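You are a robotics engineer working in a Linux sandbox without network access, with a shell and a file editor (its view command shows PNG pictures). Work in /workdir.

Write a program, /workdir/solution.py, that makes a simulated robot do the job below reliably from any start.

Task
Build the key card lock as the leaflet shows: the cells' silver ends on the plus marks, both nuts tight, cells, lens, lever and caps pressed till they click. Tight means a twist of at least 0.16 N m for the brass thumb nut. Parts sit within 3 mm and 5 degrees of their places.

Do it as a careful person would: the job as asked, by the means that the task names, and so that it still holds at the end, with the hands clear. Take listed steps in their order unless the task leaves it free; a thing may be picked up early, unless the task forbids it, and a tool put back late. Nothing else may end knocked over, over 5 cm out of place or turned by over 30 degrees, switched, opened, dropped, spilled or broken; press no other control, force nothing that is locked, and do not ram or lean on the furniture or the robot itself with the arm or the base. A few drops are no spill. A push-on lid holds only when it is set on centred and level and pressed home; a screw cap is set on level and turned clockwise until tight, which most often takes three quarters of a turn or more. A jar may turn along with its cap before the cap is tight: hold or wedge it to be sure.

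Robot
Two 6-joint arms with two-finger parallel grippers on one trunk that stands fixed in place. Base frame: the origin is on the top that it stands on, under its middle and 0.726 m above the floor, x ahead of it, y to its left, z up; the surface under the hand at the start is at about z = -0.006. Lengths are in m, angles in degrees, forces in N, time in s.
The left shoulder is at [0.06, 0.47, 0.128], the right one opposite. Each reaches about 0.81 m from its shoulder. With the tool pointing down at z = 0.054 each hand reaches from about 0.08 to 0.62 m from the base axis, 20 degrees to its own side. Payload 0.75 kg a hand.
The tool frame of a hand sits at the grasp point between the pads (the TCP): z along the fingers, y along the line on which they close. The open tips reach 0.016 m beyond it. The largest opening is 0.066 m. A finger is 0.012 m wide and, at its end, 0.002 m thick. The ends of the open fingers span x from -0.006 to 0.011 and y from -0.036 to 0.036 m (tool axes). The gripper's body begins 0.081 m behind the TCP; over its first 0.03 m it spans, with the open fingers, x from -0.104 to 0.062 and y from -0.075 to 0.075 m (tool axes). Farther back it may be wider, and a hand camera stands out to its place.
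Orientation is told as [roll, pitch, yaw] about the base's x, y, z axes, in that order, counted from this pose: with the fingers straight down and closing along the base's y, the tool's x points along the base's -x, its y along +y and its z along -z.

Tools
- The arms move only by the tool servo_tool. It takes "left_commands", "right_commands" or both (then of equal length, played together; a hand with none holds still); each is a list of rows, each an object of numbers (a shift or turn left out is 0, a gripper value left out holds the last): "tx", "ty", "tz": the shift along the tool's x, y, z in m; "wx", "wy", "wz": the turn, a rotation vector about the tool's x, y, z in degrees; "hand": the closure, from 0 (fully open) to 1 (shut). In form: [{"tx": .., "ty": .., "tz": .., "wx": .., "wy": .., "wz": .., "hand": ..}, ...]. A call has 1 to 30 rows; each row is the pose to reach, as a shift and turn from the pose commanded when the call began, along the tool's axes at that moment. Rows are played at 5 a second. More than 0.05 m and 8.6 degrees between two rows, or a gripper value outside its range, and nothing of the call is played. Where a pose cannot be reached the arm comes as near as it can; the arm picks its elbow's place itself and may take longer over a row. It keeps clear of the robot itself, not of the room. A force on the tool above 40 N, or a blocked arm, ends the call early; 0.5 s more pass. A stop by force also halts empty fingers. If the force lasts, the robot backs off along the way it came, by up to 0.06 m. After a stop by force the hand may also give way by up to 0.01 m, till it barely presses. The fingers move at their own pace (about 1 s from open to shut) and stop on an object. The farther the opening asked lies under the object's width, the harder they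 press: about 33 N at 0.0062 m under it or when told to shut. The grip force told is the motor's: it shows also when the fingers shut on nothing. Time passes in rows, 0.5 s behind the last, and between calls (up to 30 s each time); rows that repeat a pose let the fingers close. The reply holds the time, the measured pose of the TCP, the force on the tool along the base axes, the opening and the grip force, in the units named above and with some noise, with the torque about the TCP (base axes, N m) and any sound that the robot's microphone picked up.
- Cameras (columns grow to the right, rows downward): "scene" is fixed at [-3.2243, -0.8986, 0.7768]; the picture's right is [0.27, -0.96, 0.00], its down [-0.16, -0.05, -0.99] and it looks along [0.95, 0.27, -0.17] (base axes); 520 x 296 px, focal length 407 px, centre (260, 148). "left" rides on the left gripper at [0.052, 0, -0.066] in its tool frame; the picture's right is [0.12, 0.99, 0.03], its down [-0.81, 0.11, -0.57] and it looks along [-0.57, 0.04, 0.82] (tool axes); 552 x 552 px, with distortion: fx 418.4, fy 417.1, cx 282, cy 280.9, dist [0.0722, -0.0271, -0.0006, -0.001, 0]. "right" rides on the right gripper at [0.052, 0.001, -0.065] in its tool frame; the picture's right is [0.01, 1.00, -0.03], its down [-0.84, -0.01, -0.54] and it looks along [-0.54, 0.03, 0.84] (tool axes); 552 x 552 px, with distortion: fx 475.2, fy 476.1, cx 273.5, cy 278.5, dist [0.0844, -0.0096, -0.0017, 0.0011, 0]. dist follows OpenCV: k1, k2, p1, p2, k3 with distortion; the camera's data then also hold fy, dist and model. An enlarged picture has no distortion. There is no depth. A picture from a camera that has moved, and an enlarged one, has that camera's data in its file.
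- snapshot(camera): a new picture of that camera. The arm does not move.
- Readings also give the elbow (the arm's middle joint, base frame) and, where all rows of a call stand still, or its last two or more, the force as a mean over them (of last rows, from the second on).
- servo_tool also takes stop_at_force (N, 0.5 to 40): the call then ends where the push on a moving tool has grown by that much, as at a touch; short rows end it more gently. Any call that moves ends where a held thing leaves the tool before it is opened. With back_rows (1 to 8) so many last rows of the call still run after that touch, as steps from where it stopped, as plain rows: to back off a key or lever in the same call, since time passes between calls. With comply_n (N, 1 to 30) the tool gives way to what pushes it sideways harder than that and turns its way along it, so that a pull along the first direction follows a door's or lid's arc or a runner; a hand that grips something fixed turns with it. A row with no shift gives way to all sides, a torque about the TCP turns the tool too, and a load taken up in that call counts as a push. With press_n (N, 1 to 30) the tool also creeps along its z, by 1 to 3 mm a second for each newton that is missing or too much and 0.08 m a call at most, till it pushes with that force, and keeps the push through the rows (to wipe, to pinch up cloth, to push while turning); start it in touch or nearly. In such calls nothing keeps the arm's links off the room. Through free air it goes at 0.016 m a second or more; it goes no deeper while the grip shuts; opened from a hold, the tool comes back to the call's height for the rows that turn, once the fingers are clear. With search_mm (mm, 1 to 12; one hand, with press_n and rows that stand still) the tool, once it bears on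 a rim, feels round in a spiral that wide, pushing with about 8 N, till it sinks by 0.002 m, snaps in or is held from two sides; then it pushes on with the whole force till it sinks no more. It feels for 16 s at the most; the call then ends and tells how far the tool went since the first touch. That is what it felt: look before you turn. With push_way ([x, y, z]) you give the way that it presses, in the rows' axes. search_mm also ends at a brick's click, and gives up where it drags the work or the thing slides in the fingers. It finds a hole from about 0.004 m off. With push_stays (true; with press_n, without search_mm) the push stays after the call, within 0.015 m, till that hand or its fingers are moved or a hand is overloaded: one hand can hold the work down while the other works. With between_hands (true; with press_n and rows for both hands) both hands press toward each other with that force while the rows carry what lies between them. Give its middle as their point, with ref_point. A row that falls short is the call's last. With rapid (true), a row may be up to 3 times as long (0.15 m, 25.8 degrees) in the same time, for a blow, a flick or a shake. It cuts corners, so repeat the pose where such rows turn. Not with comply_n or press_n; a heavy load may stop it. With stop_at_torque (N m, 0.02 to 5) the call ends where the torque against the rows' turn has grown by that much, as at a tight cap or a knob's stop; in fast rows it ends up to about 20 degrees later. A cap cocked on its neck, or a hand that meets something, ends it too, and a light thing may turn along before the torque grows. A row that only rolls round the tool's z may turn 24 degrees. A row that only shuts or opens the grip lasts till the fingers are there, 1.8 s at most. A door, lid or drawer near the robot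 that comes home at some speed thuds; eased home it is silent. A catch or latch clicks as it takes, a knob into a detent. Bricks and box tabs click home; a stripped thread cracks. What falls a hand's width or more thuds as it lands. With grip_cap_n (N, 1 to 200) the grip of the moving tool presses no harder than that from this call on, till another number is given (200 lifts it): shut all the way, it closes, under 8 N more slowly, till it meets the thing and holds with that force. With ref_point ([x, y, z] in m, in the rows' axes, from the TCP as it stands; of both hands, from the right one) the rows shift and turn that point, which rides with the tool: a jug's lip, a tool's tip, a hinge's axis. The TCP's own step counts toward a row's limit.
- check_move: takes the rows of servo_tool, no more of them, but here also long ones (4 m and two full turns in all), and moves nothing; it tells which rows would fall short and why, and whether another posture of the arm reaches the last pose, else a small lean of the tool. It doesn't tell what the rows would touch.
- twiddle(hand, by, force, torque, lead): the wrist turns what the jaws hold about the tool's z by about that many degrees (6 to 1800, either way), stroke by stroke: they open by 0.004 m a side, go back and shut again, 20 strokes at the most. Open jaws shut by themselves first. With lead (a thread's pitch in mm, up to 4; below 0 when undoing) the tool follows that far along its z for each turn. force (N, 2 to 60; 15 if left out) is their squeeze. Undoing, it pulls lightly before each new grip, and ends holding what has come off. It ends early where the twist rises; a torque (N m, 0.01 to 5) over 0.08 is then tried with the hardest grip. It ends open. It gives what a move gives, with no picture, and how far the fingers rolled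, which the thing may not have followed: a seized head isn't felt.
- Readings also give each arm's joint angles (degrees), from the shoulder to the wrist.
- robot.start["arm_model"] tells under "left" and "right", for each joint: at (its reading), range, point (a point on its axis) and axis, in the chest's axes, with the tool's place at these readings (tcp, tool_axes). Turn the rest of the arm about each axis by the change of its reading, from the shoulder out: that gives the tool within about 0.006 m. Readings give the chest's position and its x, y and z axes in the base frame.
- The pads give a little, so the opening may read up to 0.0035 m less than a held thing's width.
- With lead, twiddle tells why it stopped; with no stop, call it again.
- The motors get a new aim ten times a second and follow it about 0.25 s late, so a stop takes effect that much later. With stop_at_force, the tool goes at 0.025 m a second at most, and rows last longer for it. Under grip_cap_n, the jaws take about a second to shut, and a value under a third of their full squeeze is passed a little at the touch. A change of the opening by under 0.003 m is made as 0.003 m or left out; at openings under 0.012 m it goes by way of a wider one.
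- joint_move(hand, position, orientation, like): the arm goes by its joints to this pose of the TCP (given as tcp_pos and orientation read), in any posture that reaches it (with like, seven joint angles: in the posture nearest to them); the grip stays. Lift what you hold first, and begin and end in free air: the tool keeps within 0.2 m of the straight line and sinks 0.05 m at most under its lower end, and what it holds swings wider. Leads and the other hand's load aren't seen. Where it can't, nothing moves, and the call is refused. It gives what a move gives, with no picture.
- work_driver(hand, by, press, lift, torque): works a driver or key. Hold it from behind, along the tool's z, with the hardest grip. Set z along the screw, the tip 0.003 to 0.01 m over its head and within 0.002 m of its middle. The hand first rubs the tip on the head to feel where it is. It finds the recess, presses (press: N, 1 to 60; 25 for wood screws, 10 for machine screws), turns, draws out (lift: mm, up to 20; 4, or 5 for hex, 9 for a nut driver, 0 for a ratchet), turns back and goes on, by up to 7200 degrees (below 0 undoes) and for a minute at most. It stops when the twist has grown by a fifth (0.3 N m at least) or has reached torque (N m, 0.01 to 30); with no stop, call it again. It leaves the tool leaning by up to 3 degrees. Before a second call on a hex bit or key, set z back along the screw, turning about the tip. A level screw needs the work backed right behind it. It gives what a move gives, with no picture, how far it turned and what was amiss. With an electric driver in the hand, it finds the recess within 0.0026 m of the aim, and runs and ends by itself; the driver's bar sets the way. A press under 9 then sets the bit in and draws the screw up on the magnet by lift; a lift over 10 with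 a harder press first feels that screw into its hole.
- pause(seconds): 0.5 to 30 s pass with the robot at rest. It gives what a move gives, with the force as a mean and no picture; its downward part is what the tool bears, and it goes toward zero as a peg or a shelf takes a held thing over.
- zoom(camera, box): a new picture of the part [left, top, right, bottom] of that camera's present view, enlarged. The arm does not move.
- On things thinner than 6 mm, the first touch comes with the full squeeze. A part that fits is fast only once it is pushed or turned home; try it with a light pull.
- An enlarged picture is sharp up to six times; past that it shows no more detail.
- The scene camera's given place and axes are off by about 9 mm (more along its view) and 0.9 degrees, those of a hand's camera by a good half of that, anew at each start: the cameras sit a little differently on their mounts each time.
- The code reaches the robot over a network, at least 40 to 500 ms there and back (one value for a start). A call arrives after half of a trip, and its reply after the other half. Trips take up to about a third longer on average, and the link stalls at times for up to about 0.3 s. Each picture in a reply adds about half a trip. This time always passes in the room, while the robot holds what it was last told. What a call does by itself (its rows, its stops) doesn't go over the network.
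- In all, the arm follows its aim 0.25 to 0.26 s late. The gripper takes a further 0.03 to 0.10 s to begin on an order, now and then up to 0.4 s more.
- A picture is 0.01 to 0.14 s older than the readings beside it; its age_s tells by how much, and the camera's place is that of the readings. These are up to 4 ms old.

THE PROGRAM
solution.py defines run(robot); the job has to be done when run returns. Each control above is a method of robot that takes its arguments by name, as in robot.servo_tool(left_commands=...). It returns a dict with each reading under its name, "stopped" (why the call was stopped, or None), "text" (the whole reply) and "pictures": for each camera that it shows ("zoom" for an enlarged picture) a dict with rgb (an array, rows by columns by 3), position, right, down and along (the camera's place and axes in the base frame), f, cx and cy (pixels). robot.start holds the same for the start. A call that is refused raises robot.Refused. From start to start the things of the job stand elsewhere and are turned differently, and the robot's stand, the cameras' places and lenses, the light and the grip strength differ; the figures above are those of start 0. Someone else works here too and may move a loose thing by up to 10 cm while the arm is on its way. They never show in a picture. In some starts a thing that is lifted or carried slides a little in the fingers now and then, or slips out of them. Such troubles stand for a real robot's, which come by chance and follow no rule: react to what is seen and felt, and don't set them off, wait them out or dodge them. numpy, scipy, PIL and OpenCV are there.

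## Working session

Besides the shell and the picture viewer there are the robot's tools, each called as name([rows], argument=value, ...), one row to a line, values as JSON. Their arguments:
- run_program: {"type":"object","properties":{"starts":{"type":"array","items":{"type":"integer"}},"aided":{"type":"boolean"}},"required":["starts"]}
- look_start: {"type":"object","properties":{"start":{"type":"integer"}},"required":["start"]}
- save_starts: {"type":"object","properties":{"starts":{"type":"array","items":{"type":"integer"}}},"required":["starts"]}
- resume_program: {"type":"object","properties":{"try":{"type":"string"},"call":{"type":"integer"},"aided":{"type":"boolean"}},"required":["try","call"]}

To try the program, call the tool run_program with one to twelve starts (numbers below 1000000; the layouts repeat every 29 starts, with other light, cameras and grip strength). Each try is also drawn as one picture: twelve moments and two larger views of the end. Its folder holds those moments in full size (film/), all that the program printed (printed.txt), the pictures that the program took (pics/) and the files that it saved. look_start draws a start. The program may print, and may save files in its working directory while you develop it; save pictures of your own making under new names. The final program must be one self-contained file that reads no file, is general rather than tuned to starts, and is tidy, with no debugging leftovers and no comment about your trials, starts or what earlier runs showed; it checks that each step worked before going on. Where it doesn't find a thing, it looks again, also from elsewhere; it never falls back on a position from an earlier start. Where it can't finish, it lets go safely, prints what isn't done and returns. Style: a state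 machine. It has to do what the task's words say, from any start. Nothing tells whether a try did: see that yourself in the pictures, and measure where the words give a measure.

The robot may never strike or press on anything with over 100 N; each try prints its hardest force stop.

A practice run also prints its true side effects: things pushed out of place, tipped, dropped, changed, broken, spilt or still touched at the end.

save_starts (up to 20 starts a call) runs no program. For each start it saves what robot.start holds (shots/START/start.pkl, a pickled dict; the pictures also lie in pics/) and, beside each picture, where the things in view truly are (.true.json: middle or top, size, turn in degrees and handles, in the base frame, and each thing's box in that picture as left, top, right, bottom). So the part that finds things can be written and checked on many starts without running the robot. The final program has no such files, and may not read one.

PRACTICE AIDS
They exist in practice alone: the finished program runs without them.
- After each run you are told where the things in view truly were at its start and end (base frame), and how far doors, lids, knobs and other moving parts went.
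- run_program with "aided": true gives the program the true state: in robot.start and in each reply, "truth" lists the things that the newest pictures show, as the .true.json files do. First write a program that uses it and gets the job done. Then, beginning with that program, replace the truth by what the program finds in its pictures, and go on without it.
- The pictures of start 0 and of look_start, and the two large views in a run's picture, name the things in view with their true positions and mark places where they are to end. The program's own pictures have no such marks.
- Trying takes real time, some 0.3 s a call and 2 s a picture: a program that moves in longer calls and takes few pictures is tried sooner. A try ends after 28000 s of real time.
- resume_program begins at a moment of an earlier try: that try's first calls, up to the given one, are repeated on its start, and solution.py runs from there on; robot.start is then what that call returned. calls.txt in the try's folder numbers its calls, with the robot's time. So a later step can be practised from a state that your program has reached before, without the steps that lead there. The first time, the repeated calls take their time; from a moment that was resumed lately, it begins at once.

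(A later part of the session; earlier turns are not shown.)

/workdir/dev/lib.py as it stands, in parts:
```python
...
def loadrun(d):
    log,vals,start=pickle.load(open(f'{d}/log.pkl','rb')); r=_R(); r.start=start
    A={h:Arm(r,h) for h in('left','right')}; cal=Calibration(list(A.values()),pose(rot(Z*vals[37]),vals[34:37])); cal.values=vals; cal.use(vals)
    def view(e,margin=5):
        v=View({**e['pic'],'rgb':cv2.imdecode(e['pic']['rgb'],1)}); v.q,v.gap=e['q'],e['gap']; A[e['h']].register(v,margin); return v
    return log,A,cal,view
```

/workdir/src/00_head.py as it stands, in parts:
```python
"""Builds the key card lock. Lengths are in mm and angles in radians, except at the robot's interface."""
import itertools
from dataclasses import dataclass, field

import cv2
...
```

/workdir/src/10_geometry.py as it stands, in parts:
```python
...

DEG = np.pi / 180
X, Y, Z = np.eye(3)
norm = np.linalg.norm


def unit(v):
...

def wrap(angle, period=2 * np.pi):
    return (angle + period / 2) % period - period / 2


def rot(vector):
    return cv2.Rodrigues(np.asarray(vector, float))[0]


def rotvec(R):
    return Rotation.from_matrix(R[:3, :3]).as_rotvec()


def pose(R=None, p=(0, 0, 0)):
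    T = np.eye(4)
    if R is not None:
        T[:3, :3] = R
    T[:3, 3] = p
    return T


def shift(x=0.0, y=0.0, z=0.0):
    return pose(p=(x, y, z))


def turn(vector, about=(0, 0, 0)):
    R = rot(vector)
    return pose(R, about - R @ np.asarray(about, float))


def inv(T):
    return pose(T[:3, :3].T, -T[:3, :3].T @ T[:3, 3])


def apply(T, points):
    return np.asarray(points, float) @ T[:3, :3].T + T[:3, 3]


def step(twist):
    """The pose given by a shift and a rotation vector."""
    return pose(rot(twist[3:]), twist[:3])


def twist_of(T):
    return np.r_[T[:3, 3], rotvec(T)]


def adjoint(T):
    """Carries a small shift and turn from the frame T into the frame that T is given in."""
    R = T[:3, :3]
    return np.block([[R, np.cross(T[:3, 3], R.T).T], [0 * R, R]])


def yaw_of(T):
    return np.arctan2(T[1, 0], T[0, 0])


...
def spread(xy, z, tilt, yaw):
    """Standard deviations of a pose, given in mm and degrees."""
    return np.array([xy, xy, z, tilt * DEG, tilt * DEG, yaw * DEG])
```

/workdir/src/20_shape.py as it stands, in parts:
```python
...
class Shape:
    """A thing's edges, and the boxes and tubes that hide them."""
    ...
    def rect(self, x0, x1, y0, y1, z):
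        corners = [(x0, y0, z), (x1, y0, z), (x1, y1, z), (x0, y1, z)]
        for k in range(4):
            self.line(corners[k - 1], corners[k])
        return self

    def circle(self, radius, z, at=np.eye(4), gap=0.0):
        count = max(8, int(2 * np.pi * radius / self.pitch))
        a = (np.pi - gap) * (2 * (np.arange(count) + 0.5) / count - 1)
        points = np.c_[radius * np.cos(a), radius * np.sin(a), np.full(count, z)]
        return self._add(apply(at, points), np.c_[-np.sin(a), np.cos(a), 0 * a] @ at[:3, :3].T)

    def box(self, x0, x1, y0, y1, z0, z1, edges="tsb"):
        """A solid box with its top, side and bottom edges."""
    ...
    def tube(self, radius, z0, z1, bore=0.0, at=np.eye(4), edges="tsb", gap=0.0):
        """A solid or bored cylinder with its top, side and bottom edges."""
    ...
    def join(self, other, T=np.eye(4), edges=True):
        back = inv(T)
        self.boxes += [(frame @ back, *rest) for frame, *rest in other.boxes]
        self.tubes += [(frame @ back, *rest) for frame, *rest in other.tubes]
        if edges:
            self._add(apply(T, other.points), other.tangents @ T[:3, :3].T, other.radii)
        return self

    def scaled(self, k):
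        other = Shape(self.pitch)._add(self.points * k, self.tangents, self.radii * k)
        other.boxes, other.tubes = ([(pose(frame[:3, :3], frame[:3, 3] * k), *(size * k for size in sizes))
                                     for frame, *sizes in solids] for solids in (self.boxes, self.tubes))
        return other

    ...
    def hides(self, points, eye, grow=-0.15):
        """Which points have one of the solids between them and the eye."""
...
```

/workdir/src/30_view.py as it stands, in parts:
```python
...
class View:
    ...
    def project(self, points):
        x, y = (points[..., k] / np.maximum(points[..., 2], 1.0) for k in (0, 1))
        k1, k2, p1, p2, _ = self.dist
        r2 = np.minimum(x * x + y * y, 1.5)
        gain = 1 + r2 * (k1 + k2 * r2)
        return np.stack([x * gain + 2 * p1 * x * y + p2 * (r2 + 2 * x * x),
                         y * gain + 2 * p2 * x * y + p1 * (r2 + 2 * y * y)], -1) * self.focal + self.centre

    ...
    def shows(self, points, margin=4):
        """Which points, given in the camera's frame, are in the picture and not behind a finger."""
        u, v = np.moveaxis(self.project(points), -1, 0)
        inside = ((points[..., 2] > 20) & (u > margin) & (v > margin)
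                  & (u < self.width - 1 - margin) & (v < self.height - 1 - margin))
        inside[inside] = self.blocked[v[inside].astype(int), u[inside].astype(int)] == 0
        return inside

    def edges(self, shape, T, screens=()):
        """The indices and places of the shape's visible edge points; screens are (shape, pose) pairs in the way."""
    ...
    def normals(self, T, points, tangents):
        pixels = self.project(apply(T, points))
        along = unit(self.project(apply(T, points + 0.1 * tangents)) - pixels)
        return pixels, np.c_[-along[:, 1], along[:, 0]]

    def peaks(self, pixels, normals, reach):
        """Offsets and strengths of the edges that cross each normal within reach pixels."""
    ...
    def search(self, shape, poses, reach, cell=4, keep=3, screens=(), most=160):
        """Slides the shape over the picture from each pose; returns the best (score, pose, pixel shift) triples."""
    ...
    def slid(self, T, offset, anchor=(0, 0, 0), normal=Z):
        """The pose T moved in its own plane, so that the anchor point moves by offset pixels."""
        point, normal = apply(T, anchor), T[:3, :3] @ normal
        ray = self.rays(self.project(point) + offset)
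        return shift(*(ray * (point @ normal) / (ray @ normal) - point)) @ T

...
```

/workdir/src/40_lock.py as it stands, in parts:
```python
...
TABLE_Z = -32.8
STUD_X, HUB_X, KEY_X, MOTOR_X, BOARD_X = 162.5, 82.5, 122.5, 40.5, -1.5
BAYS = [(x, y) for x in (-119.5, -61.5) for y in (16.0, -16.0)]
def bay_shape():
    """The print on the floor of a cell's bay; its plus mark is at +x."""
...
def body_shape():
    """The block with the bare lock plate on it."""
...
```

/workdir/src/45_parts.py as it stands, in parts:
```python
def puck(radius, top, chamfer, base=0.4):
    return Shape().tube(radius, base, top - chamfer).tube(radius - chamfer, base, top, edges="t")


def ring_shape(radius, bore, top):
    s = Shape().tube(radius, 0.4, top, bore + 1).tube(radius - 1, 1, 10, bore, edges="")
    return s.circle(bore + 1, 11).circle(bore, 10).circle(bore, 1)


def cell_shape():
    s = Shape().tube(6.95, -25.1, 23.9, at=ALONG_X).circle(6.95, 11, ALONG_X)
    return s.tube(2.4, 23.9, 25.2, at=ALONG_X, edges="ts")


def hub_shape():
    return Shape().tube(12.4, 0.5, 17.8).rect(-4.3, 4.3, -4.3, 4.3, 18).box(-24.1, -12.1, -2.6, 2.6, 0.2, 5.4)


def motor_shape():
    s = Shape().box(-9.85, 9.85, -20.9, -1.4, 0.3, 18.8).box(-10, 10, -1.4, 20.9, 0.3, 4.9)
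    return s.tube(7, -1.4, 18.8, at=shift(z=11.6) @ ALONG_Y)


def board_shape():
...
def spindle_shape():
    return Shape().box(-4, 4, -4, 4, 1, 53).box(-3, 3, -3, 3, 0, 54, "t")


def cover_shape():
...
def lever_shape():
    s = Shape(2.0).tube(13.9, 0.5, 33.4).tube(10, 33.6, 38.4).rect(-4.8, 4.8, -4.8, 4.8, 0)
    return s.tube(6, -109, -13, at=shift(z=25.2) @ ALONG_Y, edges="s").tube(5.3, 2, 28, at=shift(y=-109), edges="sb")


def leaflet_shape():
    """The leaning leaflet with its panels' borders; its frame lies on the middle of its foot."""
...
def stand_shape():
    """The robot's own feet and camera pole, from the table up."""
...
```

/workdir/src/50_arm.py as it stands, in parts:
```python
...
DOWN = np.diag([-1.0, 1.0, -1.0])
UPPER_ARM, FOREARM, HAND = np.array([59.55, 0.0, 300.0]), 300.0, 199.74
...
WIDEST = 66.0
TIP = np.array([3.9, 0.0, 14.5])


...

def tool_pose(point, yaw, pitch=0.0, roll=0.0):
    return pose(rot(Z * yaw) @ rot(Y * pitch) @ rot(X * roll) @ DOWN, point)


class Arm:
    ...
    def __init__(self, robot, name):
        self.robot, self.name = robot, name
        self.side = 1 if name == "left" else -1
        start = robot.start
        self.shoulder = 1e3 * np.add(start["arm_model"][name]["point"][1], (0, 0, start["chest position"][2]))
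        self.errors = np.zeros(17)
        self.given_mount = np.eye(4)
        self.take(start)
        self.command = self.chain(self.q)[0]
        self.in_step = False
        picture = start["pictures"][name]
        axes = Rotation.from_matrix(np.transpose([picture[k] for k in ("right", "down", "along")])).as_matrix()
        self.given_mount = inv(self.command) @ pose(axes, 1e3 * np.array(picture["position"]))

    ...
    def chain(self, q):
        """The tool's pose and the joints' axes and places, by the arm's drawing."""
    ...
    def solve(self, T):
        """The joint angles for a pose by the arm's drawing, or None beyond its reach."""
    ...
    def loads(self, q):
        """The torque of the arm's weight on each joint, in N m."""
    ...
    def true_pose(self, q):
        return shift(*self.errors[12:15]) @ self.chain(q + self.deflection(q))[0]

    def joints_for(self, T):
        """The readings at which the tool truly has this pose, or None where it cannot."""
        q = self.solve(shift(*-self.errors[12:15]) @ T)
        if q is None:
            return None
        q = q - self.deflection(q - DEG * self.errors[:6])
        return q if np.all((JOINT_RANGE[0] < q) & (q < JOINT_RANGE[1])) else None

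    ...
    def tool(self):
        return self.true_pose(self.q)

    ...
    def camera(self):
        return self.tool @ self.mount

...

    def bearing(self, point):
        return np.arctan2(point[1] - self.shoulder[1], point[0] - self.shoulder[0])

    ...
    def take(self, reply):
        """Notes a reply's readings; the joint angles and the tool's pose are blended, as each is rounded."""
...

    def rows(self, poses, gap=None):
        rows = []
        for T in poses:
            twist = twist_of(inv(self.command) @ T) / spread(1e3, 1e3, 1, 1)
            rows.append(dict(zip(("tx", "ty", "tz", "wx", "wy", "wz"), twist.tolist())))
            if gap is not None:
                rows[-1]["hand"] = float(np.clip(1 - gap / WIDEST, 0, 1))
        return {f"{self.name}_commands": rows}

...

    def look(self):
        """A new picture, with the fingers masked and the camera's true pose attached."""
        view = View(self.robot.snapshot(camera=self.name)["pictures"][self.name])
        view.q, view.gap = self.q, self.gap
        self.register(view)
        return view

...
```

```bash
cd /workdir; python - <<'E'
s=open('src/50_arm.py').read()
i=s.index("def tool_pose")
s=s[:i]+'''@functools.cache
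def hand_balls(gap):
    """Balls (x, y, z, radius) in the tool's frame that fill the fingers, the gripper and its cameras."""
    balls = []
    for h in (0, 2.5, 5, 8, 12, 16, 21, 27, 34, 42, 52, 64, 78):
        for x in np.linspace(-1.5 - 0.4 * h, 9.4 + 0.2 * h, 4):
            for y in np.linspace(0, min(1.5 + 0.45 * h, 24), 2 + (h > 20)) + gap / 2:
                balls += [(x, side * y, 14.5 - h, 0.07 * h) for side in (-1, 1)]
    balls += [(x, y, -97, 21) for x in (-12, 12) for y in range(-64, 65, 16)]
    balls += [(52, 0, -70, 13), (48, 0, -95, 20), (-65, 0, -140, 24)]
    balls += [(x, y, -130, 27) for x in (-90, -108) for y in (-10, 10)]
    return np.array(balls + [(0, 0, z, 45) for z in (-135, -170, -205)])


def hand_shape():
    s = Shape().box(-30, 25, -58, 58, -85, 15, "").box(-25, 65, -76, 76, -115, -60, "")
    return s.box(-130, 40, -38, 38, -240, -100, "")


'''+s[i:]
s=s.replace("TIP = np.array([3.9, 0.0, 14.5])\n","""TIP, PAD = np.array([3.5, 0.0, 14.5]), np.array([2.5, 0.0, 10.0])
COMPLIANCE = np.array([0.42, 0.17, 0.2, 0.75, 0.4, 2.0]) * DEG
SHOULDER, WRIST = np.eye(6)[1], np.array([0, 0, 0, 1, 1, 1])


class Setback(Exception):
    \"\"\"A step went otherwise than planned.\"\"\"
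""")
s=s.replace("""        self.command = self.chain(self.q)[0]
        self.in_step = False
""","""        self.aim = self.q
        self.in_step = False
        self.sounds = ""
""").replace("inv(self.command) @ pose(axes","inv(self.tool) @ pose(axes")
s=s.replace('''    def bearing(self''','''    def balls(self, q, gap):
        """Balls that fill the hand and the forearm at these readings."""
        T, _, points = self.chain(q + DEG * self.errors[:6])
        hand = hand_balls(round(gap))
        forearm = np.linspace(points[2], points[3], 7)
        return np.r_[np.c_[apply(T, hand[:, :3]), hand[:, 3]], np.c_[forearm, np.full(7, 40)]]

    def levers(self, q, point):
        """How each joint shifts and turns a point of the tool."""
        T, axes, points = self.chain(q + DEG * self.errors[:6])
        return np.c_[np.cross(axes, apply(T, point) - points), axes]

    def bearing(self''')
i=s.index("    def rows(self"); j=s.index("    def look(self")
s=s[:i]+'''    def settle(self, reply, aim):
        """Notes the outcome of a motion. After a stop the motors' aim is no longer known."""
        self.take(reply)
        self.sounds += reply["text"]
        trouble = reply["stopped"] or ("out of reach" in reply["text"] and "out of reach")
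        self.aim = self.q if trouble or aim is None else aim
        self.in_step &= not trouble and aim is not None
        if trouble and aim is not None:
            raise Setback(f"the {self.name} arm stopped: {trouble}")

    def play(self, aims, gap=None):
        """Sends the motors through these joint angles, five a second."""
        path, last = [], self.aim
        for aim in aims:
            move = twist_of(inv(self.chain(last)[0]) @ self.chain(aim)[0])
            path += list(np.linspace(last, aim, 2 + int(max(norm(move[:3]) / 42, norm(move[3:]) / (7.5 * DEG))))[1:])
            last = aim
        for first in range(0, len(path), 30):
            back, rows = inv(self.chain(self.aim)[0]), []
            for aim in path[first:first + 30]:
                move = twist_of(back @ self.chain(aim)[0]) / spread(1e3, 1e3, 1, 1)
                rows.append(dict(zip(("tx", "ty", "tz", "wx", "wy", "wz"), move.tolist())))
                if gap is not None:
                    rows[-1]["hand"] = float(np.clip(1 - gap / WIDEST, 0, 1))
            self.settle(self.robot.servo_tool(**{f"{self.name}_commands": rows}), aim)

    def fingers(self, gap):
        self.play([self.aim] * 3, gap)

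    def lag(self, q, way):
        """What the readings exceed the aim by, once the joints have moved in these directions (-1 to 1)."""
        load = self.loads(q)
        sag = np.array([0, 0.17, 0.1, 0.34, 0.46, 0]) * load + 0.11 * SHOULDER
        friction = np.array([0.24, 0.64 + 0.07 * abs(load[1]), 0.54, 0.24, 0.3, 0.28])
        return DEG * (sag - np.clip(way, -1, 1) * friction)

    # Motions.

    def swing(self, q):
        """Goes by the joints to these readings, which also makes the motors' aim known."""
        aim = q - self.lag(q, (q - self.q) / (0.2 * DEG))
        T = self.chain(aim)[0]
        like = np.insert(aim / DEG * (-self.side, 1, 1, -self.side, 1, -self.side), 2, 0)
        angles = Rotation.from_matrix(T[:3, :3] @ DOWN).as_euler("xyz", degrees=True)
        reply = self.robot.joint_move(hand=self.name, position=(T[:3, 3] / 1e3).tolist(),
                                      orientation=angles.tolist(), like=like.tolist())
        self.in_step = True
        self.settle(reply, aim)

    def reach(self, T):
        q = self.joints_for(T)
        if q is None:
            raise Setback(f"a pose is beyond the {self.name} arm's reach")
        return q

    def glide(self, *poses, pace=12.0, gap=None):
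        """Moves the tool along straight lines through the poses, by about pace mm a row."""
        path, last = [self.q], self.tool
        for T in poses:
            move = twist_of(inv(last) @ T)
            count = 2 + int(max(norm(move[:3]), 150 * norm(move[3:])) / pace)
            path += [self.reach(last @ step(move * np.sin(a) ** 2)) for a in np.linspace(0, np.pi / 2, count + 1)[1:]]
            last = T
        ways = [(path[min(k + 1, len(path) - 1)] - path[max(k - 3, 0)]) / (0.2 * DEG) for k in range(1, len(path))]
        self.play([q - self.lag(q, way) for q, way in zip(path[1:], ways)], gap)

    def rise(self, height):
        """Lifts the tool straight up, as far as the arm reaches."""
        for part in (1, 0.75, 0.5, 0.25):
            T = shift(z=part * height) @ self.tool
            q = self.joints_for(T)
            if q is not None and q[2] > 17 * DEG:
                return self.glide(T)

    def landing(self, point, height):
        """The readings at which a point of the tool gets to this height by the shoulder alone."""
        q = self.q
        for _ in range(2):
            q = q + SHOULDER * (height - apply(self.true_pose(q), point)[2]) / self.levers(q, point)[1, 2]
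        return q

    def trim(self, T, point, tolerance=0.35, yaw_tolerance=0.5 * DEG, tries=5):
        """Sets the wrist so that the shoulder alone will bring a point of the tool to where it is at the pose T.

        The joints stick, so each one that is off is shaken into place with a fading swing."""
        goal, bias = apply(T, point), np.zeros(6)
        for _ in range(tries):
            q = self.landing(point, goal[2])
            there = self.true_pose(q)
            miss = np.r_[(goal - apply(there, point))[:2], rotvec(T @ inv(there))[2]]
            change = np.r_[0, 0, 0, np.linalg.solve(self.levers(q, point)[3:, [0, 1, 5]].T, miss)]
            off = np.abs(change) > np.r_[np.full(5, tolerance / HAND), yaw_tolerance]
            note("   trim", miss / (1, 1, DEG))
            if not off.any():
                return
            q = self.q + change
            aim = np.where(off, q - self.lag(q, 0) + bias, self.aim)
            self.play([aim + off * k * DEG for k in (1.1, -0.9, 0.7, -0.55, 0.4, -0.2, 0)])
            bias += 0.5 * off * (q - self.q)

    def land(self, point, height, force=0.0):
        """Lowers a point of the tool by the shoulder alone, while friction keeps the other joints in place."""
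        q = self.landing(point, height)
        aim = q - self.lag(q, 1) - COMPLIANCE * self.levers(q, point)[:, 2] * force / 1e3
        self.play(np.linspace(self.aim, np.where(SHOULDER, aim, self.aim), 5)[1:])

    def bear(self, T, point, force, shake=()):
        """Goes to the pose T and pushes straight down at a point of the tool, then shakes the joints by these angles."""
        q = self.reach(T)
        torque = -self.levers(q, point)[:, 2] * force / 1e3
        aim = q + COMPLIANCE * torque - self.lag(q, (q - self.q) / (0.3 * DEG) + torque)
        self.play([*np.linspace(self.aim, aim, 4)[1:], *(aim + angles for angles in shake), aim])

    def relax(self):
        self.play(np.linspace(self.aim, self.q - self.lag(self.q, -0.4 * SHOULDER), 4)[1:])

    # The camera.

'''+s[j:]
open('src/50_arm.py','w').write(s)

s=open('src/00_head.py').read()
s=s.replace("import itertools\n","import enum\nimport functools\nimport itertools\n")
open('src/00_head.py','w').write(s)

s=open('src/10_geometry.py').read()
s=s.replace("DEG = np.pi / 180\n","DEG, TURN = np.pi / 180, 2 * np.pi\n").replace("period=2 * np.pi","period=TURN")
s+='''def leeway(T, frame, sigma):
    """The covariance of the pose T in its own frame, from deviations given in another frame."""
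    carry = adjoint(inv(T) @ frame)
    return carry @ np.diag(np.square(sigma)) @ carry.T


def level(T):
    """The frame with the base's axes at the place of T."""
    return shift(*T[:3, 3])


'''
open('src/10_geometry.py','w').write(s)

s=open('src/20_shape.py').read()
s=s.rstrip()+'''

    @functools.cached_property
    def corners(self):
        """The corners of boxes round all solids."""
        spans = self.boxes + [(frame, (-r, -r, z0), (r, r, z1)) for frame, r, _, z0, z1 in self.tubes]
        return np.vstack([apply(inv(frame), list(itertools.product(*zip(low, high)))) for frame, low, high in spans])

    @functools.cached_property
    def bounds(self):
        return self.corners.min(0), self.corners.max(0)

    @functools.cached_property
    def core(self):
        """Points spread through the solids."""
        points = np.random.default_rng(0).uniform(*self.bounds, (6000, 3))
        return points[self.distance(points) < -1.5][:150]


'''
open('src/20_shape.py','w').write(s)

s=open('src/30_view.py').read()
s=s.rstrip()+'''

    # From here on, poses and points are given in the base frame.

    def local(self, screens):
        return [(shape, inv(self.camera) @ T) for shape, T in screens]

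    def sees(self, points, screens=(), grow=0.0):
        seen = self.shows(apply(inv(self.camera), points))
        for shape, T in screens:
            back = inv(T)
            seen[seen] = ~shape.hides(apply(back, points[seen]), apply(back, self.camera[:3, 3]), grow)
        return seen

    def colours(self, points):
        """Red over green, blue over green and brightness at the points, as logarithms."""
        u, v = np.clip(self.project(apply(inv(self.camera), points)) + 0.5, 0, (self.width - 1, self.height - 1)).T
        r, g, b = self.log[v.astype(int), u.astype(int)].T
        return np.c_[r - g, b - g, (r + g + b) / 3]

    def agreement(self, shape, T):
        """The share of the shape's edges that the picture shows at about this pose."""
        T = inv(self.camera) @ T
        index, points = self.edges(shape, T)
        if len(index) < 12:
            return 0.0
        where, strength = self.peaks(*self.normals(T, points, shape.tangents[index]), 3)
        return float((strength * np.exp(-0.2 * where ** 2)).max(1).mean())

    def find(self, shape, poses, reach, sigma, screens=(), cell=4, keep=3):
        """Looks for a shape that lies within reach pixels of one of the poses, at the same height."""
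        screens, best = self.local(screens), (0.0, poses[0])
        for _, T, offset in self.search(shape, inv(self.camera) @ np.array(poses), reach, cell, keep, screens, 45 * cell):
            T = self.slid(T, offset, normal=(self.camera @ T)[2, :3])
            there = self.camera @ T
            fit = self.fit(shape, T, leeway(there, level(there), sigma), 16 if cell > 4 else 1500 / T[2, 3], screens)
            best = max(best, (fit.score, self.camera @ fit.T), key=first)
        return best

    def track(self, shape, T, frame, sigma, screens=(), reach=0):
        """Refines a pose whose deviations are known in a frame, also trying places within reach pixels."""
        covariance, screens, prior = leeway(T, frame, sigma), self.local(screens), inv(self.camera) @ T
        starts = [prior]
        if reach:
            depth = apply(prior, shape.points.mean(0))[2]
            starts += [shift(*offset / self.focal * depth) @ prior
                       for _, _, offset in self.search(shape, [prior], reach, 4, 2, screens)]
        fit = max((self.fit(shape, start, covariance, 10, screens, prior) for start in starts), key=lambda fit: fit.score)
        return fit.score, self.camera @ fit.T


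'''
open('src/30_view.py','w').write(s)
s=open('src/10_geometry.py').read()
s=s.replace("norm = np.linalg.norm\n","norm = np.linalg.norm\nfirst = operator.itemgetter(0)\n"); open('src/10_geometry.py','w').write(s)
s=open('src/00_head.py').read()
s=s.replace("import itertools\n","import itertools\nimport operator\n"); open('src/00_head.py','w').write(s)
s=open('src/50_arm.py').read()
s=s.replace("for first in range(0, len(path), 30)","for start in range(0, len(path), 30)").replace("path[first:first + 30]","path[start:start + 30]"); open('src/50_arm.py','w').write(s)
s=open('src/60_calibration.py').read()
s=s.replace("first","start"); open('src/60_calibration.py','w').write(s)
E
cat > src/55_kit.py <<'E'
# ---------------------------------------------------------------- parts and seats

ALL_ROUND, ACROSS_Y, ACROSS_X = range(0, 360, 15), (0, 180), (90, 270)
LEANS = (0, 10, -10, 20, -20, 30, -30)


@dataclass(eq=False)
class Grip:
    """The tool's pose in a part's frame, the width between the fingers, and how awkward the grip is."""
    T: np.ndarray
    width: float
    cost: float


@dataclass(eq=False)
class Kind:
    """A kind of part. Its colour is given against the table's, and it looks the same when turned by the period."""
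    name: str
    shape: Shape
    colour: tuple
    clarity: float
    grips: list
    period: float = TURN
    rests: tuple = (np.eye(4),)
    axis: tuple = (0, 0, 1)
    patch: np.ndarray = None

    def likenesses(self):
        """The turns that leave the part as it is."""
        return [turn(np.multiply(self.axis, a)) for a in np.arange(0, TURN - 1e-6, self.period or 15 * DEG)]


@dataclass(eq=False)
class Seat:
    """Where a part belongs in the lock, how far above that it first meets the seat, and what holds it there."""
    kind: Kind
    T: np.ndarray
    depth: float
    host: "Seat" = None
    fastening: str = ""
    found: np.ndarray = None
    done: bool = False
    setbacks: int = 0


def make_kit(k):
    """The kinds of part of a kit that is k times the nominal size."""

    def grips(centre, width, yaws, leans=LEANS, rolls=(0,), pad=PAD, cost=0.0):
        return [Grip(tool_pose(k * np.array(centre), yaw * DEG, lean * DEG, roll * DEG) @ shift(*-pad - Z * abs(lean) / 20),
                     k * width, cost + (abs(lean) / 10) ** 1.5 + abs(roll) / 10)
                for yaw in yaws for lean in leans for roll in rolls]

    def cap(name, radius, height, colour, clarity):
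        return Kind(name, puck(radius, height, 1.5).circle(radius, 5.8), colour, clarity, grips(7 * Z, 2 * radius, [0]), 0)

    on_side = [shift(z=13.9 * k) @ turn(X * 4 * DEG) @ turn(Y * way * np.pi / 2) @ shift(z=-18 * k) for way in (-1, 1)]
    kinds = [
        Kind("cell", cell_shape(), (0.73, -0.51, -0.23), 0.52,
             grips(0 * Z, 13.9, ACROSS_Y) + grips(0 * Z, 50.3, ACROSS_X, [0], cost=8), 0, (shift(z=6.95 * k),), (1, 0, 0),
             k * np.linspace(-21 * X, -13 * X, 5)),
        Kind("hub", hub_shape(), (0.38, -0.71, -0.28), 0.68, grips(13 * Z, 24.8, ALL_ROUND)),
        Kind("motor", motor_shape(), (0.16, -0.13, 0.4), 0.6,
             grips((0, -9, 13), 19.7, ACROSS_X) + grips((0, -1, 12), 39.7, ACROSS_Y, cost=4)),
        Kind("board", board_shape(), (-0.46, -0.55, -0.57), 0.65, grips(9.5 * Z, 20, ALL_ROUND)),
        Kind("spring ring", ring_shape(19.9, 12.85, 10.9), (-0.16, 0.32, -0.3), 0.7, grips(7 * Z, 39.8, [0]), 0),
        Kind("coil", ring_shape(15.9, 10.35, 10.5), (0.69, -0.44, -0.58), 0.72, grips(7 * Z, 31.8, [0]), 0),
        Kind("key cylinder", Shape().tube(8.5, 0.5, 22.7).rect(-0.8, 0.8, -4.2, 4.2, 23), (0.31, -0.65, -0.23), 0.65,
             grips(16 * Z, 17, range(0, 180, 15)), np.pi),
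        Kind("holder", Shape().tube(22, 0, 22), (0.36, -0.39, -0.17), 0.7, [], 0),
        Kind("spindle", spindle_shape(), (0.16, -0.12, 0.0), 0.6, grips(42 * Z, 8, [0]), np.pi / 2, ()),
        Kind("cover", cover_shape(), (0.35, -0.55, -0.15), 0.65, grips(17 * Z, 60, ACROSS_Y), rests=()),
        Kind("nut", Shape().tube(11.8, 5, 14).tube(7, 0, 5, edges="").circle(3.15, 14), (0.4, -0.73, -0.22), 0.79,
             grips(9 * Z, 23.8, [0], pad=9 * Z), 0),
        Kind("lever", lever_shape(), (0.3, -0.5, -0.1), 0.52,
             grips(22 * Z, 27.8, (55, 70, 90, 110, 125, 235, 250, 270, 290, 305))
             + grips((0, -30, 25.2), 13, ACROSS_X, (0, 15, -15), (45, -45)), rests=(np.eye(4), *on_side)),
        cap("keyhole cap", 12, 12, (0.16, -0.11, 0.09), 0.56),
        cap("lens", 21, 13, (0.18, -0.12, -1.2), 0.65),
        cap("lever cap", 14, 12, (0.47, -0.24, -0.56), 0.66),
    ]
    for kind in kinds:
        kind.shape = kind.shape.scaled(k)
        kind.grips.sort(key=lambda grip: grip.cost)
    return {kind.name: kind for kind in kinds}


def make_seats(kit, k, bay_turns):
    """The seats in the leaflet's order."""

    def seat(name, x, z, depth, host=None, fastening="", y=0.0, yaw=0.0):
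        return Seat(kit[name], pose(rot(Z * yaw), k * np.array([x, y, z])), k * depth, host, fastening)

    hub, board, cover = seat("hub", HUB_X, 0, 5.9), seat("board", BOARD_X, 3.7, 5.5), seat("cover", 0, -3.5, 15)
    spindle = seat("spindle", HUB_X, 2, 16, hub)
    lever = seat("lever", HUB_X, 27, 29, spindle, "click")
    return [*(seat("cell", x, 9.3, 9, None, "click", y, yaw) for (x, y), yaw in zip(BAYS, bay_turns)),
            hub, seat("motor", MOTOR_X, 0, 6), board,
            seat("spring ring", HUB_X, 5.9, 12, hub), seat("coil", BOARD_X, 5.3, 13.4, board),
            seat("key cylinder", KEY_X, 0, 7.8), spindle, cover,
            seat("nut", -STUD_X, 26, 12.4, None, "thread"), seat("nut", STUD_X, 26, 12.4, None, "thread"),
            lever, seat("keyhole cap", KEY_X, 26, 5, cover, "click"), seat("lens", BOARD_X, 26, 5, cover, "click"),
            seat("lever cap", HUB_X, 60.6, 5, lever, "click")]


E
cat > src/65_scene.py <<'E'
# ---------------------------------------------------------------- the scene

GLARE = np.array([0.15, -0.1])
PLAUSIBLE = 0.42
WORK_AREA = np.array([[-130, -680], [730, 680]])


@dataclass(eq=False)
class Thing:
    """Something loose, with a score and a pose for each kind that it may be, and the distance it was judged from."""
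    T: np.ndarray
    kind: Kind = None
    guesses: dict = field(default_factory=dict)
    distance: float = 0.0

    @property
    def place(self):
        return self.T[:3, 3]


class Scene:
    """What is known of the table and of everything on it."""

    def __init__(self, lock, scale, bay_turns):
        self.lock, self.scale = lock, scale
        self.table = lock[2, 3] + TABLE_Z * scale
        self.body = lock_shape(bay_turns).scaled(scale)
        self.kit = make_kit(scale)
        self.seats = make_seats(self.kit, scale, bay_turns)
        self.fixtures = [(stand_shape(), shift(z=self.table))]
        self.cartons, self.hands, self.things = [], [], []

    def assembly(self):
        """The lock and the parts in it, as (shape, pose) pairs."""
        return [(self.body, self.lock)] + [(seat.kind.shape, self.lock @ seat.found)
                                           for seat in self.seats if seat.found is not None]

    def solids(self, without=None):
        loose = [(thing.kind.shape, thing.T) for thing in self.things if thing is not without]
        return self.fixtures + self.cartons + self.hands + self.assembly() + loose

    def near(self, points, reach, without=None):
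        """The solids that may lie within reach of the points, each with the points in its frame and a mask of them."""
        for shape, T in self.solids(without):
            local, (low, high) = apply(inv(T), points), shape.bounds
            close = np.maximum(low - local, local - high).max(1) < reach
            if close.any():
                yield shape, T, local, close

    def clearance(self, balls, without=None, enough=40.0):
        """How far the balls keep from everything but the table."""
        least = enough
        for shape, _, local, close in self.near(balls[:, :3], balls[:, 3] + enough, without):
            least = min(least, (shape.distance(local[close]) - balls[close, 3]).min())
        return least

    def screens(self, view, point, reach, without=None):
        """The solids that may hide something within reach of the point."""
        return [found[:2] for found in self.near(np.linspace(point, view.camera[:3, 3], 20), reach, without)]

    # Recognising things.

    def off_colour(self, view, kind, T):
        """A penalty for a colour that neither is the kind's nor comes from glare on it."""
        a = np.linspace(0, TURN, 60)
        around = T[:3, 3] + np.c_[np.cos(a), np.sin(a), 0 * a] * np.tile([35, 50, 70], 20)[:, None]
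        table = view.colours(around[view.sees(around)])
        if len(table) < 4:
            return 0.3
        blue = table[:, 1] - table[:, 0]
        own = view.colours(apply(T, kind.shape.core if kind.patch is None else kind.patch))
        colour = np.median(own, 0) - np.median(table[blue >= np.median(blue)], 0)
        hue, seen = kind.colour[:2] - GLARE, colour[:2] - GLARE
        strength = np.clip(seen @ hue / (hue @ hue + 1e-6), 0.45, 1.25)
        brighter = colour[2] - kind.colour[2]
        miss = (norm(seen - strength * hue) / (0.06 + 0.08 * norm(hue))) ** 2 + (brighter / (0.5 if brighter > 0 else 0.3)) ** 2
        return min(0.02 * miss, 0.35)

    def spun(self, view, kind, T, sigma, screens):
        """The score and pose of a part, after trying all its turns about the vertical."""
        turns = [turn(Z * a, T[:3, 3]) @ T for a in np.arange(0, kind.period or TURN, 10 * DEG)]
        ranked = sorted(((view.agreement(kind.shape, T), T) for T in turns), key=first)[-2:]
        tried = [view.track(kind.shape, T, level(T), sigma, screens) for _, T in ranked]
        return max(((score - self.off_colour(view, kind, T), T) for score, T in tried), key=first)

    def judge(self, view, point, kinds, without=None):
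        """The score and pose of each kind, as it would lie near this point of the table."""
        reach = 24 * view.focal[0] / norm(point - view.camera[:3, 3])
        screens, sigma, found = self.screens(view, point, 25, without), spread(5, 1.5, 0.5, 10), {}
        for kind in kinds:
            turning = kind.period or TURN * (kind.axis[2] == 0) or 1e-3
            yaws = np.arange(0, turning, (8 if kind.name == "lever" else 18) * DEG)
            poses = [pose(rot(Z * yaw), (*point[:2], self.table)) @ rest for yaw in yaws for rest in kind.rests]
            score, T = view.find(kind.shape, poses, reach, sigma)
            found[kind] = score + 0.65 - kind.clarity, T
        bar, guesses = max(map(first, found.values())) - 0.25, {}
        for kind, (score, T) in found.items():
            if score > max(bar, 0.3) and view.sees(apply(T, kind.shape.core), screens).mean() > 0.6:
                if len(kind.rests) == 1 and (kind.period or kind.axis[2] == 0):
                    score, T = self.spun(view, kind, T, sigma, screens)
                else:
                    score, T = view.track(kind.shape, T, level(T), sigma, screens)
                    score -= self.off_colour(view, kind, T)
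                guesses[kind] = score + 0.65 - kind.clarity, T
        return {kind: guess for kind, guess in guesses.items() if guess[0] > PLAUSIBLE}

    def spots(self, view):
        """Places on the table where the picture has edges of all directions that nothing known accounts for."""
        cell = 6
        pixels = np.dstack(np.meshgrid(*(np.arange(cell // 2, size, cell) for size in (view.width, view.height))))
        rays, eye = view.rays(pixels) @ view.camera[:3, :3].T, view.camera[:3, 3]
        points = eye + rays * (self.table + 6 - eye[2]) / np.minimum(rays[..., 2:], -0.05)
        free = np.all((WORK_AREA[0] < points[..., :2]) & (points[..., :2] < WORK_AREA[1]), -1)
        free &= norm(points - eye, axis=-1) < min(520, 2.1 * (eye[2] - self.table))
        free[free] = view.sees(points[free] - 5 * Z, self.solids(), grow=5)
        energy = view.tensor[..., :1] + view.tensor[..., 2:]
        sharp = cv2.resize(view.tensor * energy / (energy ** 2 + (3 * view.faint) ** 4), free.shape[::-1],
                           interpolation=cv2.INTER_AREA) * free[..., None]
        blur = 8 * view.focal[0] / (eye[2] - self.table) / cell
        xx, xy, yy = np.moveaxis(cv2.GaussianBlur(sharp, (0, 0), blur), -1, 0)
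        corner = blur * (xx + yy - np.hypot(xx - yy, 2 * xy))
        peak = (corner == cv2.dilate(corner, np.ones((int(3 * blur) | 1,) * 2))) & (corner > 0.03) & free
        return points[peak][np.argsort(-corner[peak])][:14]

    def wanted(self):
        """The kinds of the things that should lie on the table, each as often as it is there."""
        return [seat.kind for seat in self.seats if seat.found is None] + [self.kit["holder"]]

    def scan(self, view, focus=None):
        """Brings the loose things up to date with a picture; the thing in focus is judged afresh."""
        kinds, eye = [kind for kind in dict.fromkeys(self.wanted()) if kind.rests], view.camera[:3, 3]
        for thing in [thing for thing in self.things if thing.kind.rests]:
            shape, screens = thing.kind.shape, self.screens(view, thing.place, 40, thing)
            distance, in_sight = norm(thing.place - eye), view.sees(apply(thing.T, shape.core), screens).mean()
            if thing is not focus:
                if distance > 480 or in_sight < 0.95 or not view.sees(apply(thing.T, shape.corners)).all():
                    continue
                score, T = view.track(shape, thing.T, level(thing.T), spread(3, 1, 0.5, 5), screens, 8)
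                sure = thing.guesses[thing.kind][0] > 0.58 and len(thing.guesses) == 1
                if score > thing.kind.clarity - 0.25 and (sure or distance > 0.8 * thing.distance):
                    continue
            self.things.remove(thing)
            guesses = self.judge(view, self.anchor(thing), kinds)
            if guesses:
                thing.guesses, thing.distance = guesses, distance
                self.add(thing)
        for point in self.spots(view):
            if view.sees(point[None], self.solids(), grow=6)[0]:
                guesses = self.judge(view, point, kinds)
                if guesses:
                    self.add(Thing(shift(*point), None, guesses, norm(point - eye)))
        self.name_things()
        self.find_spindle(view)

    @staticmethod
    def anchor(thing):
        return apply(thing.T, 18 * Z * (thing.kind.name == "lever"))

    def add(self, thing):
        thing.kind = max(thing.guesses, key=lambda kind: thing.guesses[kind][0])
        thing.T = thing.guesses[thing.kind][1]
        self.things.append(thing)

    def name_things(self):
        """Shares the wanted kinds out among the things, so that they fit best."""
        wanted = self.wanted()
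        gain = np.array([[thing.guesses[kind][0] - PLAUSIBLE if kind in thing.guesses else 0 for kind in wanted]
                         for thing in self.things]).reshape(-1, len(wanted))
        for row, column in zip(*linear_sum_assignment(gain, maximize=True)):
            if gain[row, column] > 0:
                thing = self.things[row]
                thing.kind, thing.T = wanted[column], thing.guesses[wanted[column]][1]

    def named(self, name):
        return sorted((thing for thing in self.things if thing.kind.name == name), key=lambda t: -t.guesses[t.kind][0])

    def put(self, kind, score, T, distance):
        """Notes where the only thing of its kind is."""
        thing = next(iter(self.named(kind.name)), None)
        if thing is None:
            self.things.append(thing := Thing(T, kind))
        thing.T, thing.guesses, thing.distance = T, {kind: (score, T)}, distance

    def find_spindle(self, view):
        kind = self.kit["spindle"]
        for holder in self.named("holder")[:kind in self.wanted()]:
            T, distance = shift(*holder.place + 4 * self.scale * Z), norm(holder.place - view.camera[:3, 3])
            known = [thing for thing in self.named("spindle") if norm(thing.place - T[:3, 3]) < 8]
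            if view.sees(apply(T, kind.shape.corners)).all() and distance < max([250] + [t.distance for t in known] or [1e3]) + 1e3 * (not known):
                screens, sigma = [(holder.kind.shape, holder.T)], spread(0.7, 1, 1.5, 10)
                tried = [view.track(kind.shape, T @ turn(Z * a * DEG), T, sigma, screens) for a in range(0, 90, 15)]
                score, T = max(tried, key=first)
                if score > 0.3:
                    self.put(kind, score + 0.1, T, distance)

    def find_cover(self, view, near, reach):
        kind = self.kit["cover"]
        poses = [pose(rot(Z * (yaw_of(near) + a * DEG)), (*near[:2, 3], self.table)) for a in range(-39, 40, 3)]
        _, T = view.find(kind.shape, poses, reach, spread(20, 2, 0.5, 5), self.assembly()[:1], cell=8, keep=4)
        tried = []
        for T in (T, T @ turn(Z * np.pi)):
            tried.append(view.track(kind.shape, T, T, spread(3, 1, 0.4, 2), self.assembly()[:1]))
        score, T = max(tried, key=first)
        note("cover", [t[0] for t in tried])
        if score > 0.45 and view.sees(apply(T, kind.shape.core)).mean() > 0.6:
            self.put(kind, score, T, 0.0)
            return True
        return False

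    def find_leaflet(self, view):
        best = (0.0,)
        poses = [self.lock @ pose(rot(Z * a * DEG), (0, 225, TABLE_Z * self.scale)) for a in range(-27, 28, 3)]
        for size in (0.95, 0.99, 1.03, 1.07, 1.11):
            shape = leaflet_shape().scaled(size)
            best = max(best, (*view.find(shape, poses, 130, spread(30, 3, 1, 5), cell=8, keep=2), shape), key=first)
        score, T, shape = best
        note("leaflet", score, T[:3, 3])
        if score > 0.4:
            self.fixtures.append((shape, T))
        return score > 0.4

    def find_cartons(self, views):
        """Boxes round the wide brown patches that the views agree on at a carton's height."""
        cell, top = 4, self.table + 60
        x, y = (np.arange(low, high + 60, cell) for low, high in (WORK_AREA + [[280, -60], [0, 0]]).T)
        points = np.stack(np.meshgrid(x, y, [top]), -1).reshape(-1, 3)
        seen, brown = np.zeros((2, len(points)))
        for view in views:
            shown = view.sees(points, self.fixtures)
            red, blue, _ = view.colours(points[shown]).T
            seen[shown] += 1
            brown[shown] += red - blue > 0.38
        mask = (brown > 0.7 * seen).reshape(len(y), len(x)).astype(np.uint8)
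        mask = cv2.morphologyEx(mask, cv2.MORPH_OPEN, cv2.getStructuringElement(cv2.MORPH_ELLIPSE, (21, 21)))
        self.cartons = []
        for outline in cv2.findContours(mask, cv2.RETR_EXTERNAL, cv2.CHAIN_APPROX_SIMPLE)[0]:
            (u, v), sides, angle = cv2.minAreaRect(outline)
            a, b = np.array(sides) * cell / 2 + 3
            self.cartons.append((Shape().box(-a, a, -b, b, -60, 7),
                                 pose(rot(Z * angle * DEG), (x[0] + cell * u, y[0] + cell * v, top))))


E
cat >> src/40_lock.py <<'E'
def lock_shape(bay_turns=()):
    s = body_shape()
    for (x, y), yaw in zip(BAYS, bay_turns):
        s.join(bay_shape(), pose(rot(Z * yaw), (x, y, 0)))
    return s


E
sed -i '1a def note(*a): pass' dev/lib.py
cat > dev/t_scan.py <<'E'
from lib import *
N={'orange lock cell':'cell','lever hub':'hub','lock motor':'motor','circuit board':'board','spring ring':'spring ring','reader coil':'coil','key cylinder':'key cylinder','wooden spindle holder':'holder','brass thumb nut':'nut','door lever':'lever','keyhole cap':'keyhole cap','reader lens':'lens','lever cap':'lever cap','lock cover':'cover','square spindle':'spindle'}
cv2.setNumThreads(1)
for d in sys.argv[1:]:
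    if not os.path.exists(d+'/log.pkl'): continue
    log,A,cal,view=loadrun(d); t0=time.process_time(); sc=Scene(cal.lock,cal.scale,[0]*4)
    V=[view(e) for e in log if e['tag']=='survey']; Lf=[view(e) for e in log if e['tag']=='leaflet']; Ov=[view(e) for e in log if e['tag']=='over']
    ok=any(sc.find_leaflet(v) for v in Lf),any(sc.find_cover(v,cal.lock@shift(y=140),130) for v in Ov+Lf)
    sc.find_cartons(V); t1=time.process_time()
    for v in V: sc.scan(v)
    TT={(t['name'],*t['centre']):t for e in log for t in e['truth']}; left=list(sc.things); msg=[]
    for t in TT.values():
        c=np.array(t['centre'])*1e3
        if 'carton' in t['name']:
            S,T=min(sc.cartons,key=lambda x:norm(x[1][:2,3]-c[:2])); msg.append(f"carton {norm(T[:2,3]-c[:2]):.0f} {(np.sort(2*S.bounds[1][:2])-np.array(t['size'][:2])*1e3).round()}")
        if t['name'] not in N: continue
        m=[x for x in left if norm(apply(x.T,np.mean(x.kind.shape.bounds,0))-c)<16 and x.kind.name==N[t['name']]]
        if m: left.remove(m[0])
        else: msg.append(f"MISS {t['name']} {c}")
    print(d[-7:],ok,len(sc.cartons),'%.0f+%.0fs'%(t1-t0,time.process_time()-t1),*msg,'| extra',[(x.kind.name,round(float(x.guesses[x.kind][0]),2),x.place[:2].round().tolist()) for x in left],flush=True)
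E
cd dev; export OMP_NUM_THREADS=1 OPENBLAS_NUM_THREADS=1; ls -d ../runs/013* | xargs -P2 -n1 python t_scan.py
```

```text
_start1 (True, True) 2 1+24s MISS orange lock cell [521. 416.  -2.] | extra [('lever cap', 0.69, [171.0, 155.0]), ('holder', 0.61, [142.0, -245.0]), ('cell', 0.51, [535.0, 404.0]), ('cell', 0.44, [672.0, -297.0]), ('keyhole cap', 0.49, [144.0, 15.0])]
_start0 (True, True) 2 1+29s carton 25 [ -2. -53.] carton 13 [17.  3.] | extra [('cell', 0.43, [352.0, -181.0]), ('cell', 0.54, [540.0, 268.0]), ('keyhole cap', 0.49, [460.0, 244.0]), ('cell', 0.49, [660.0, 696.0]), ('lever', 0.46, [338.0, -208.0]), ('lever', 0.48, [508.0, -9.0]), ('cell', 0.58, [447.0, -405.0]), ('cell', 0.46, [515.0, -619.0]), ('cell', 0.54, [393.0, -496.0]), ('lever', 0.45, [428.0, -636.0]), ('cell', 0.5, [578.0, -630.0]), ('cell', 0.43, [478.0, -635.0]), ('cell', 0.5, [391.0, -464.0]), ('lever', 0.42, [418.0, -399.0])]
start12 (True, True) 2 1+20s MISS lock motor [195. 316.   1.] | extra [('cell', 0.52, [190.0, 317.0]), ('holder', 0.72, [240.0, -131.0]), ('cell', 0.52, [506.0, 216.0]), ('cell', 0.42, [485.0, 274.0]), ('cell', 0.45, [439.0, -226.0]), ('lever cap', 0.66, [264.0, -372.0]), ('lever', 0.45, [552.0, -88.0]), ('cell', 0.49, [652.0, -537.0]), ('lever cap', 0.64, [463.0, -322.0]), ('cell', 0.47, [553.0, -555.0]), ('motor', 0.43, [172.0, -380.0]), ('lever', 0.46, [-24.0, -334.0])]
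start15 (True, True) 2 1+19s MISS door lever [ 409. -168.   18.] carton 11 [8. 1.] carton 8 [13. 10.] | extra [('cell', 0.63, [415.0, -165.0]), ('lever', 0.67, [405.0, -222.0]), ('cell', 0.67, [422.0, -118.0]), ('cell', 0.42, [383.0, -615.0]), ('cell', 0.47, [471.0, -617.0])]
start18 (True, True) 2 1+21s MISS orange lock cell [ 155. -384.    6.] | extra [('cell', 0.45, [475.0, 186.0]), ('holder', 0.78, [221.0, -323.0]), ('cell', 0.55, [409.0, -283.0]), ('cell', 0.61, [402.0, -181.0])]
start23 (True, True) 2 1+21s carton 8 [20.  7.] carton 9 [10.  5.] | extra [('cell', 0.48, [625.0, -633.0]), ('lever cap', 0.57, [211.0, -443.0])]
_start3 (True, True) 2 1+20s MISS reader coil [-40. 193.   3.] MISS brass thumb nut [ 197. -377.    4.] | extra [('lever', 0.48, [-30.0, 199.0]), ('lever cap', 0.65, [197.0, 309.0]), ('motor', 0.46, [363.0, 193.0]), ('motor', 0.48, [365.0, 164.0]), ('holder', 0.76, [297.0, -290.0]), ('lever', 0.44, [552.0, -295.0]), ('keyhole cap', 0.69, [196.0, -379.0])]
start34 (True, True) 2 1+17s carton 4 [7. 7.] carton 3 [8. 8.] | extra [('cell', 0.46, [-86.0, 112.0]), ('cell', 0.44, [-84.0, 74.0]), ('cell', 0.45, [509.0, 206.0]), ('lever', 0.44, [691.0, 351.0]), ('lever cap', 0.63, [275.0, 387.0]), ('cell', 0.68, [81.0, 61.0]), ('cell', 0.46, [514.0, -621.0])]
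_start4 (True, True) 2 1+26s MISS brass thumb nut [ 254. -456.    5.] carton 1 [6. 7.] | extra [('cell', 0.52, [461.0, -28.0]), ('cell', 0.45, [668.0, 540.0]), ('lever', 0.49, [675.0, 535.0]), ('cell', 0.46, [531.0, 546.0]), ('lever', 0.61, [142.0, -209.0]), ('cell', 0.49, [516.0, -348.0]), ('lever', 0.43, [480.0, -365.0]), ('keyhole cap', 0.61, [249.0, -456.0]), ('motor', 0.5, [644.0, -381.0]), ('cell', 0.56, [362.0, -196.0])]
start35 (True, True) 2 1+30s carton 2 [3. 7.] carton 11 [25.  9.] | extra [('cell', 0.51, [487.0, 219.0]), ('lever', 0.43, [492.0, -98.0]), ('motor', 0.57, [499.0, 286.0]), ('cell', 0.53, [479.0, 216.0]), ('lever', 0.43, [487.0, 73.0]), ('cell', 0.44, [492.0, -613.0])]
_start7 (True, True) 2 1+27s MISS lock motor [585. 371.   8.] | extra [('holder', 0.67, [226.0, -197.0]), ('cell', 0.52, [519.0, 88.0]), ('lever cap', 0.7, [358.0, 307.0]), ('motor', 0.43, [595.0, 351.0]), ('keyhole cap', 0.43, [588.0, 376.0]), ('motor', 0.45, [677.0, 634.0]), ('lever cap', 0.44, [327.0, 586.0]), ('cell', 0.44, [536.0, 131.0]), ('motor', 0.44, [457.0, -117.0]), ('cell', 0.51, [250.0, -428.0]), ('lever', 0.57, [248.0, -517.0]), ('keyhole cap', 0.48, [331.0, -348.0]), ('lever', 0.53, [250.0, -448.0]), ('key cylinder', 0.6, [99.0, -350.0])]
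```

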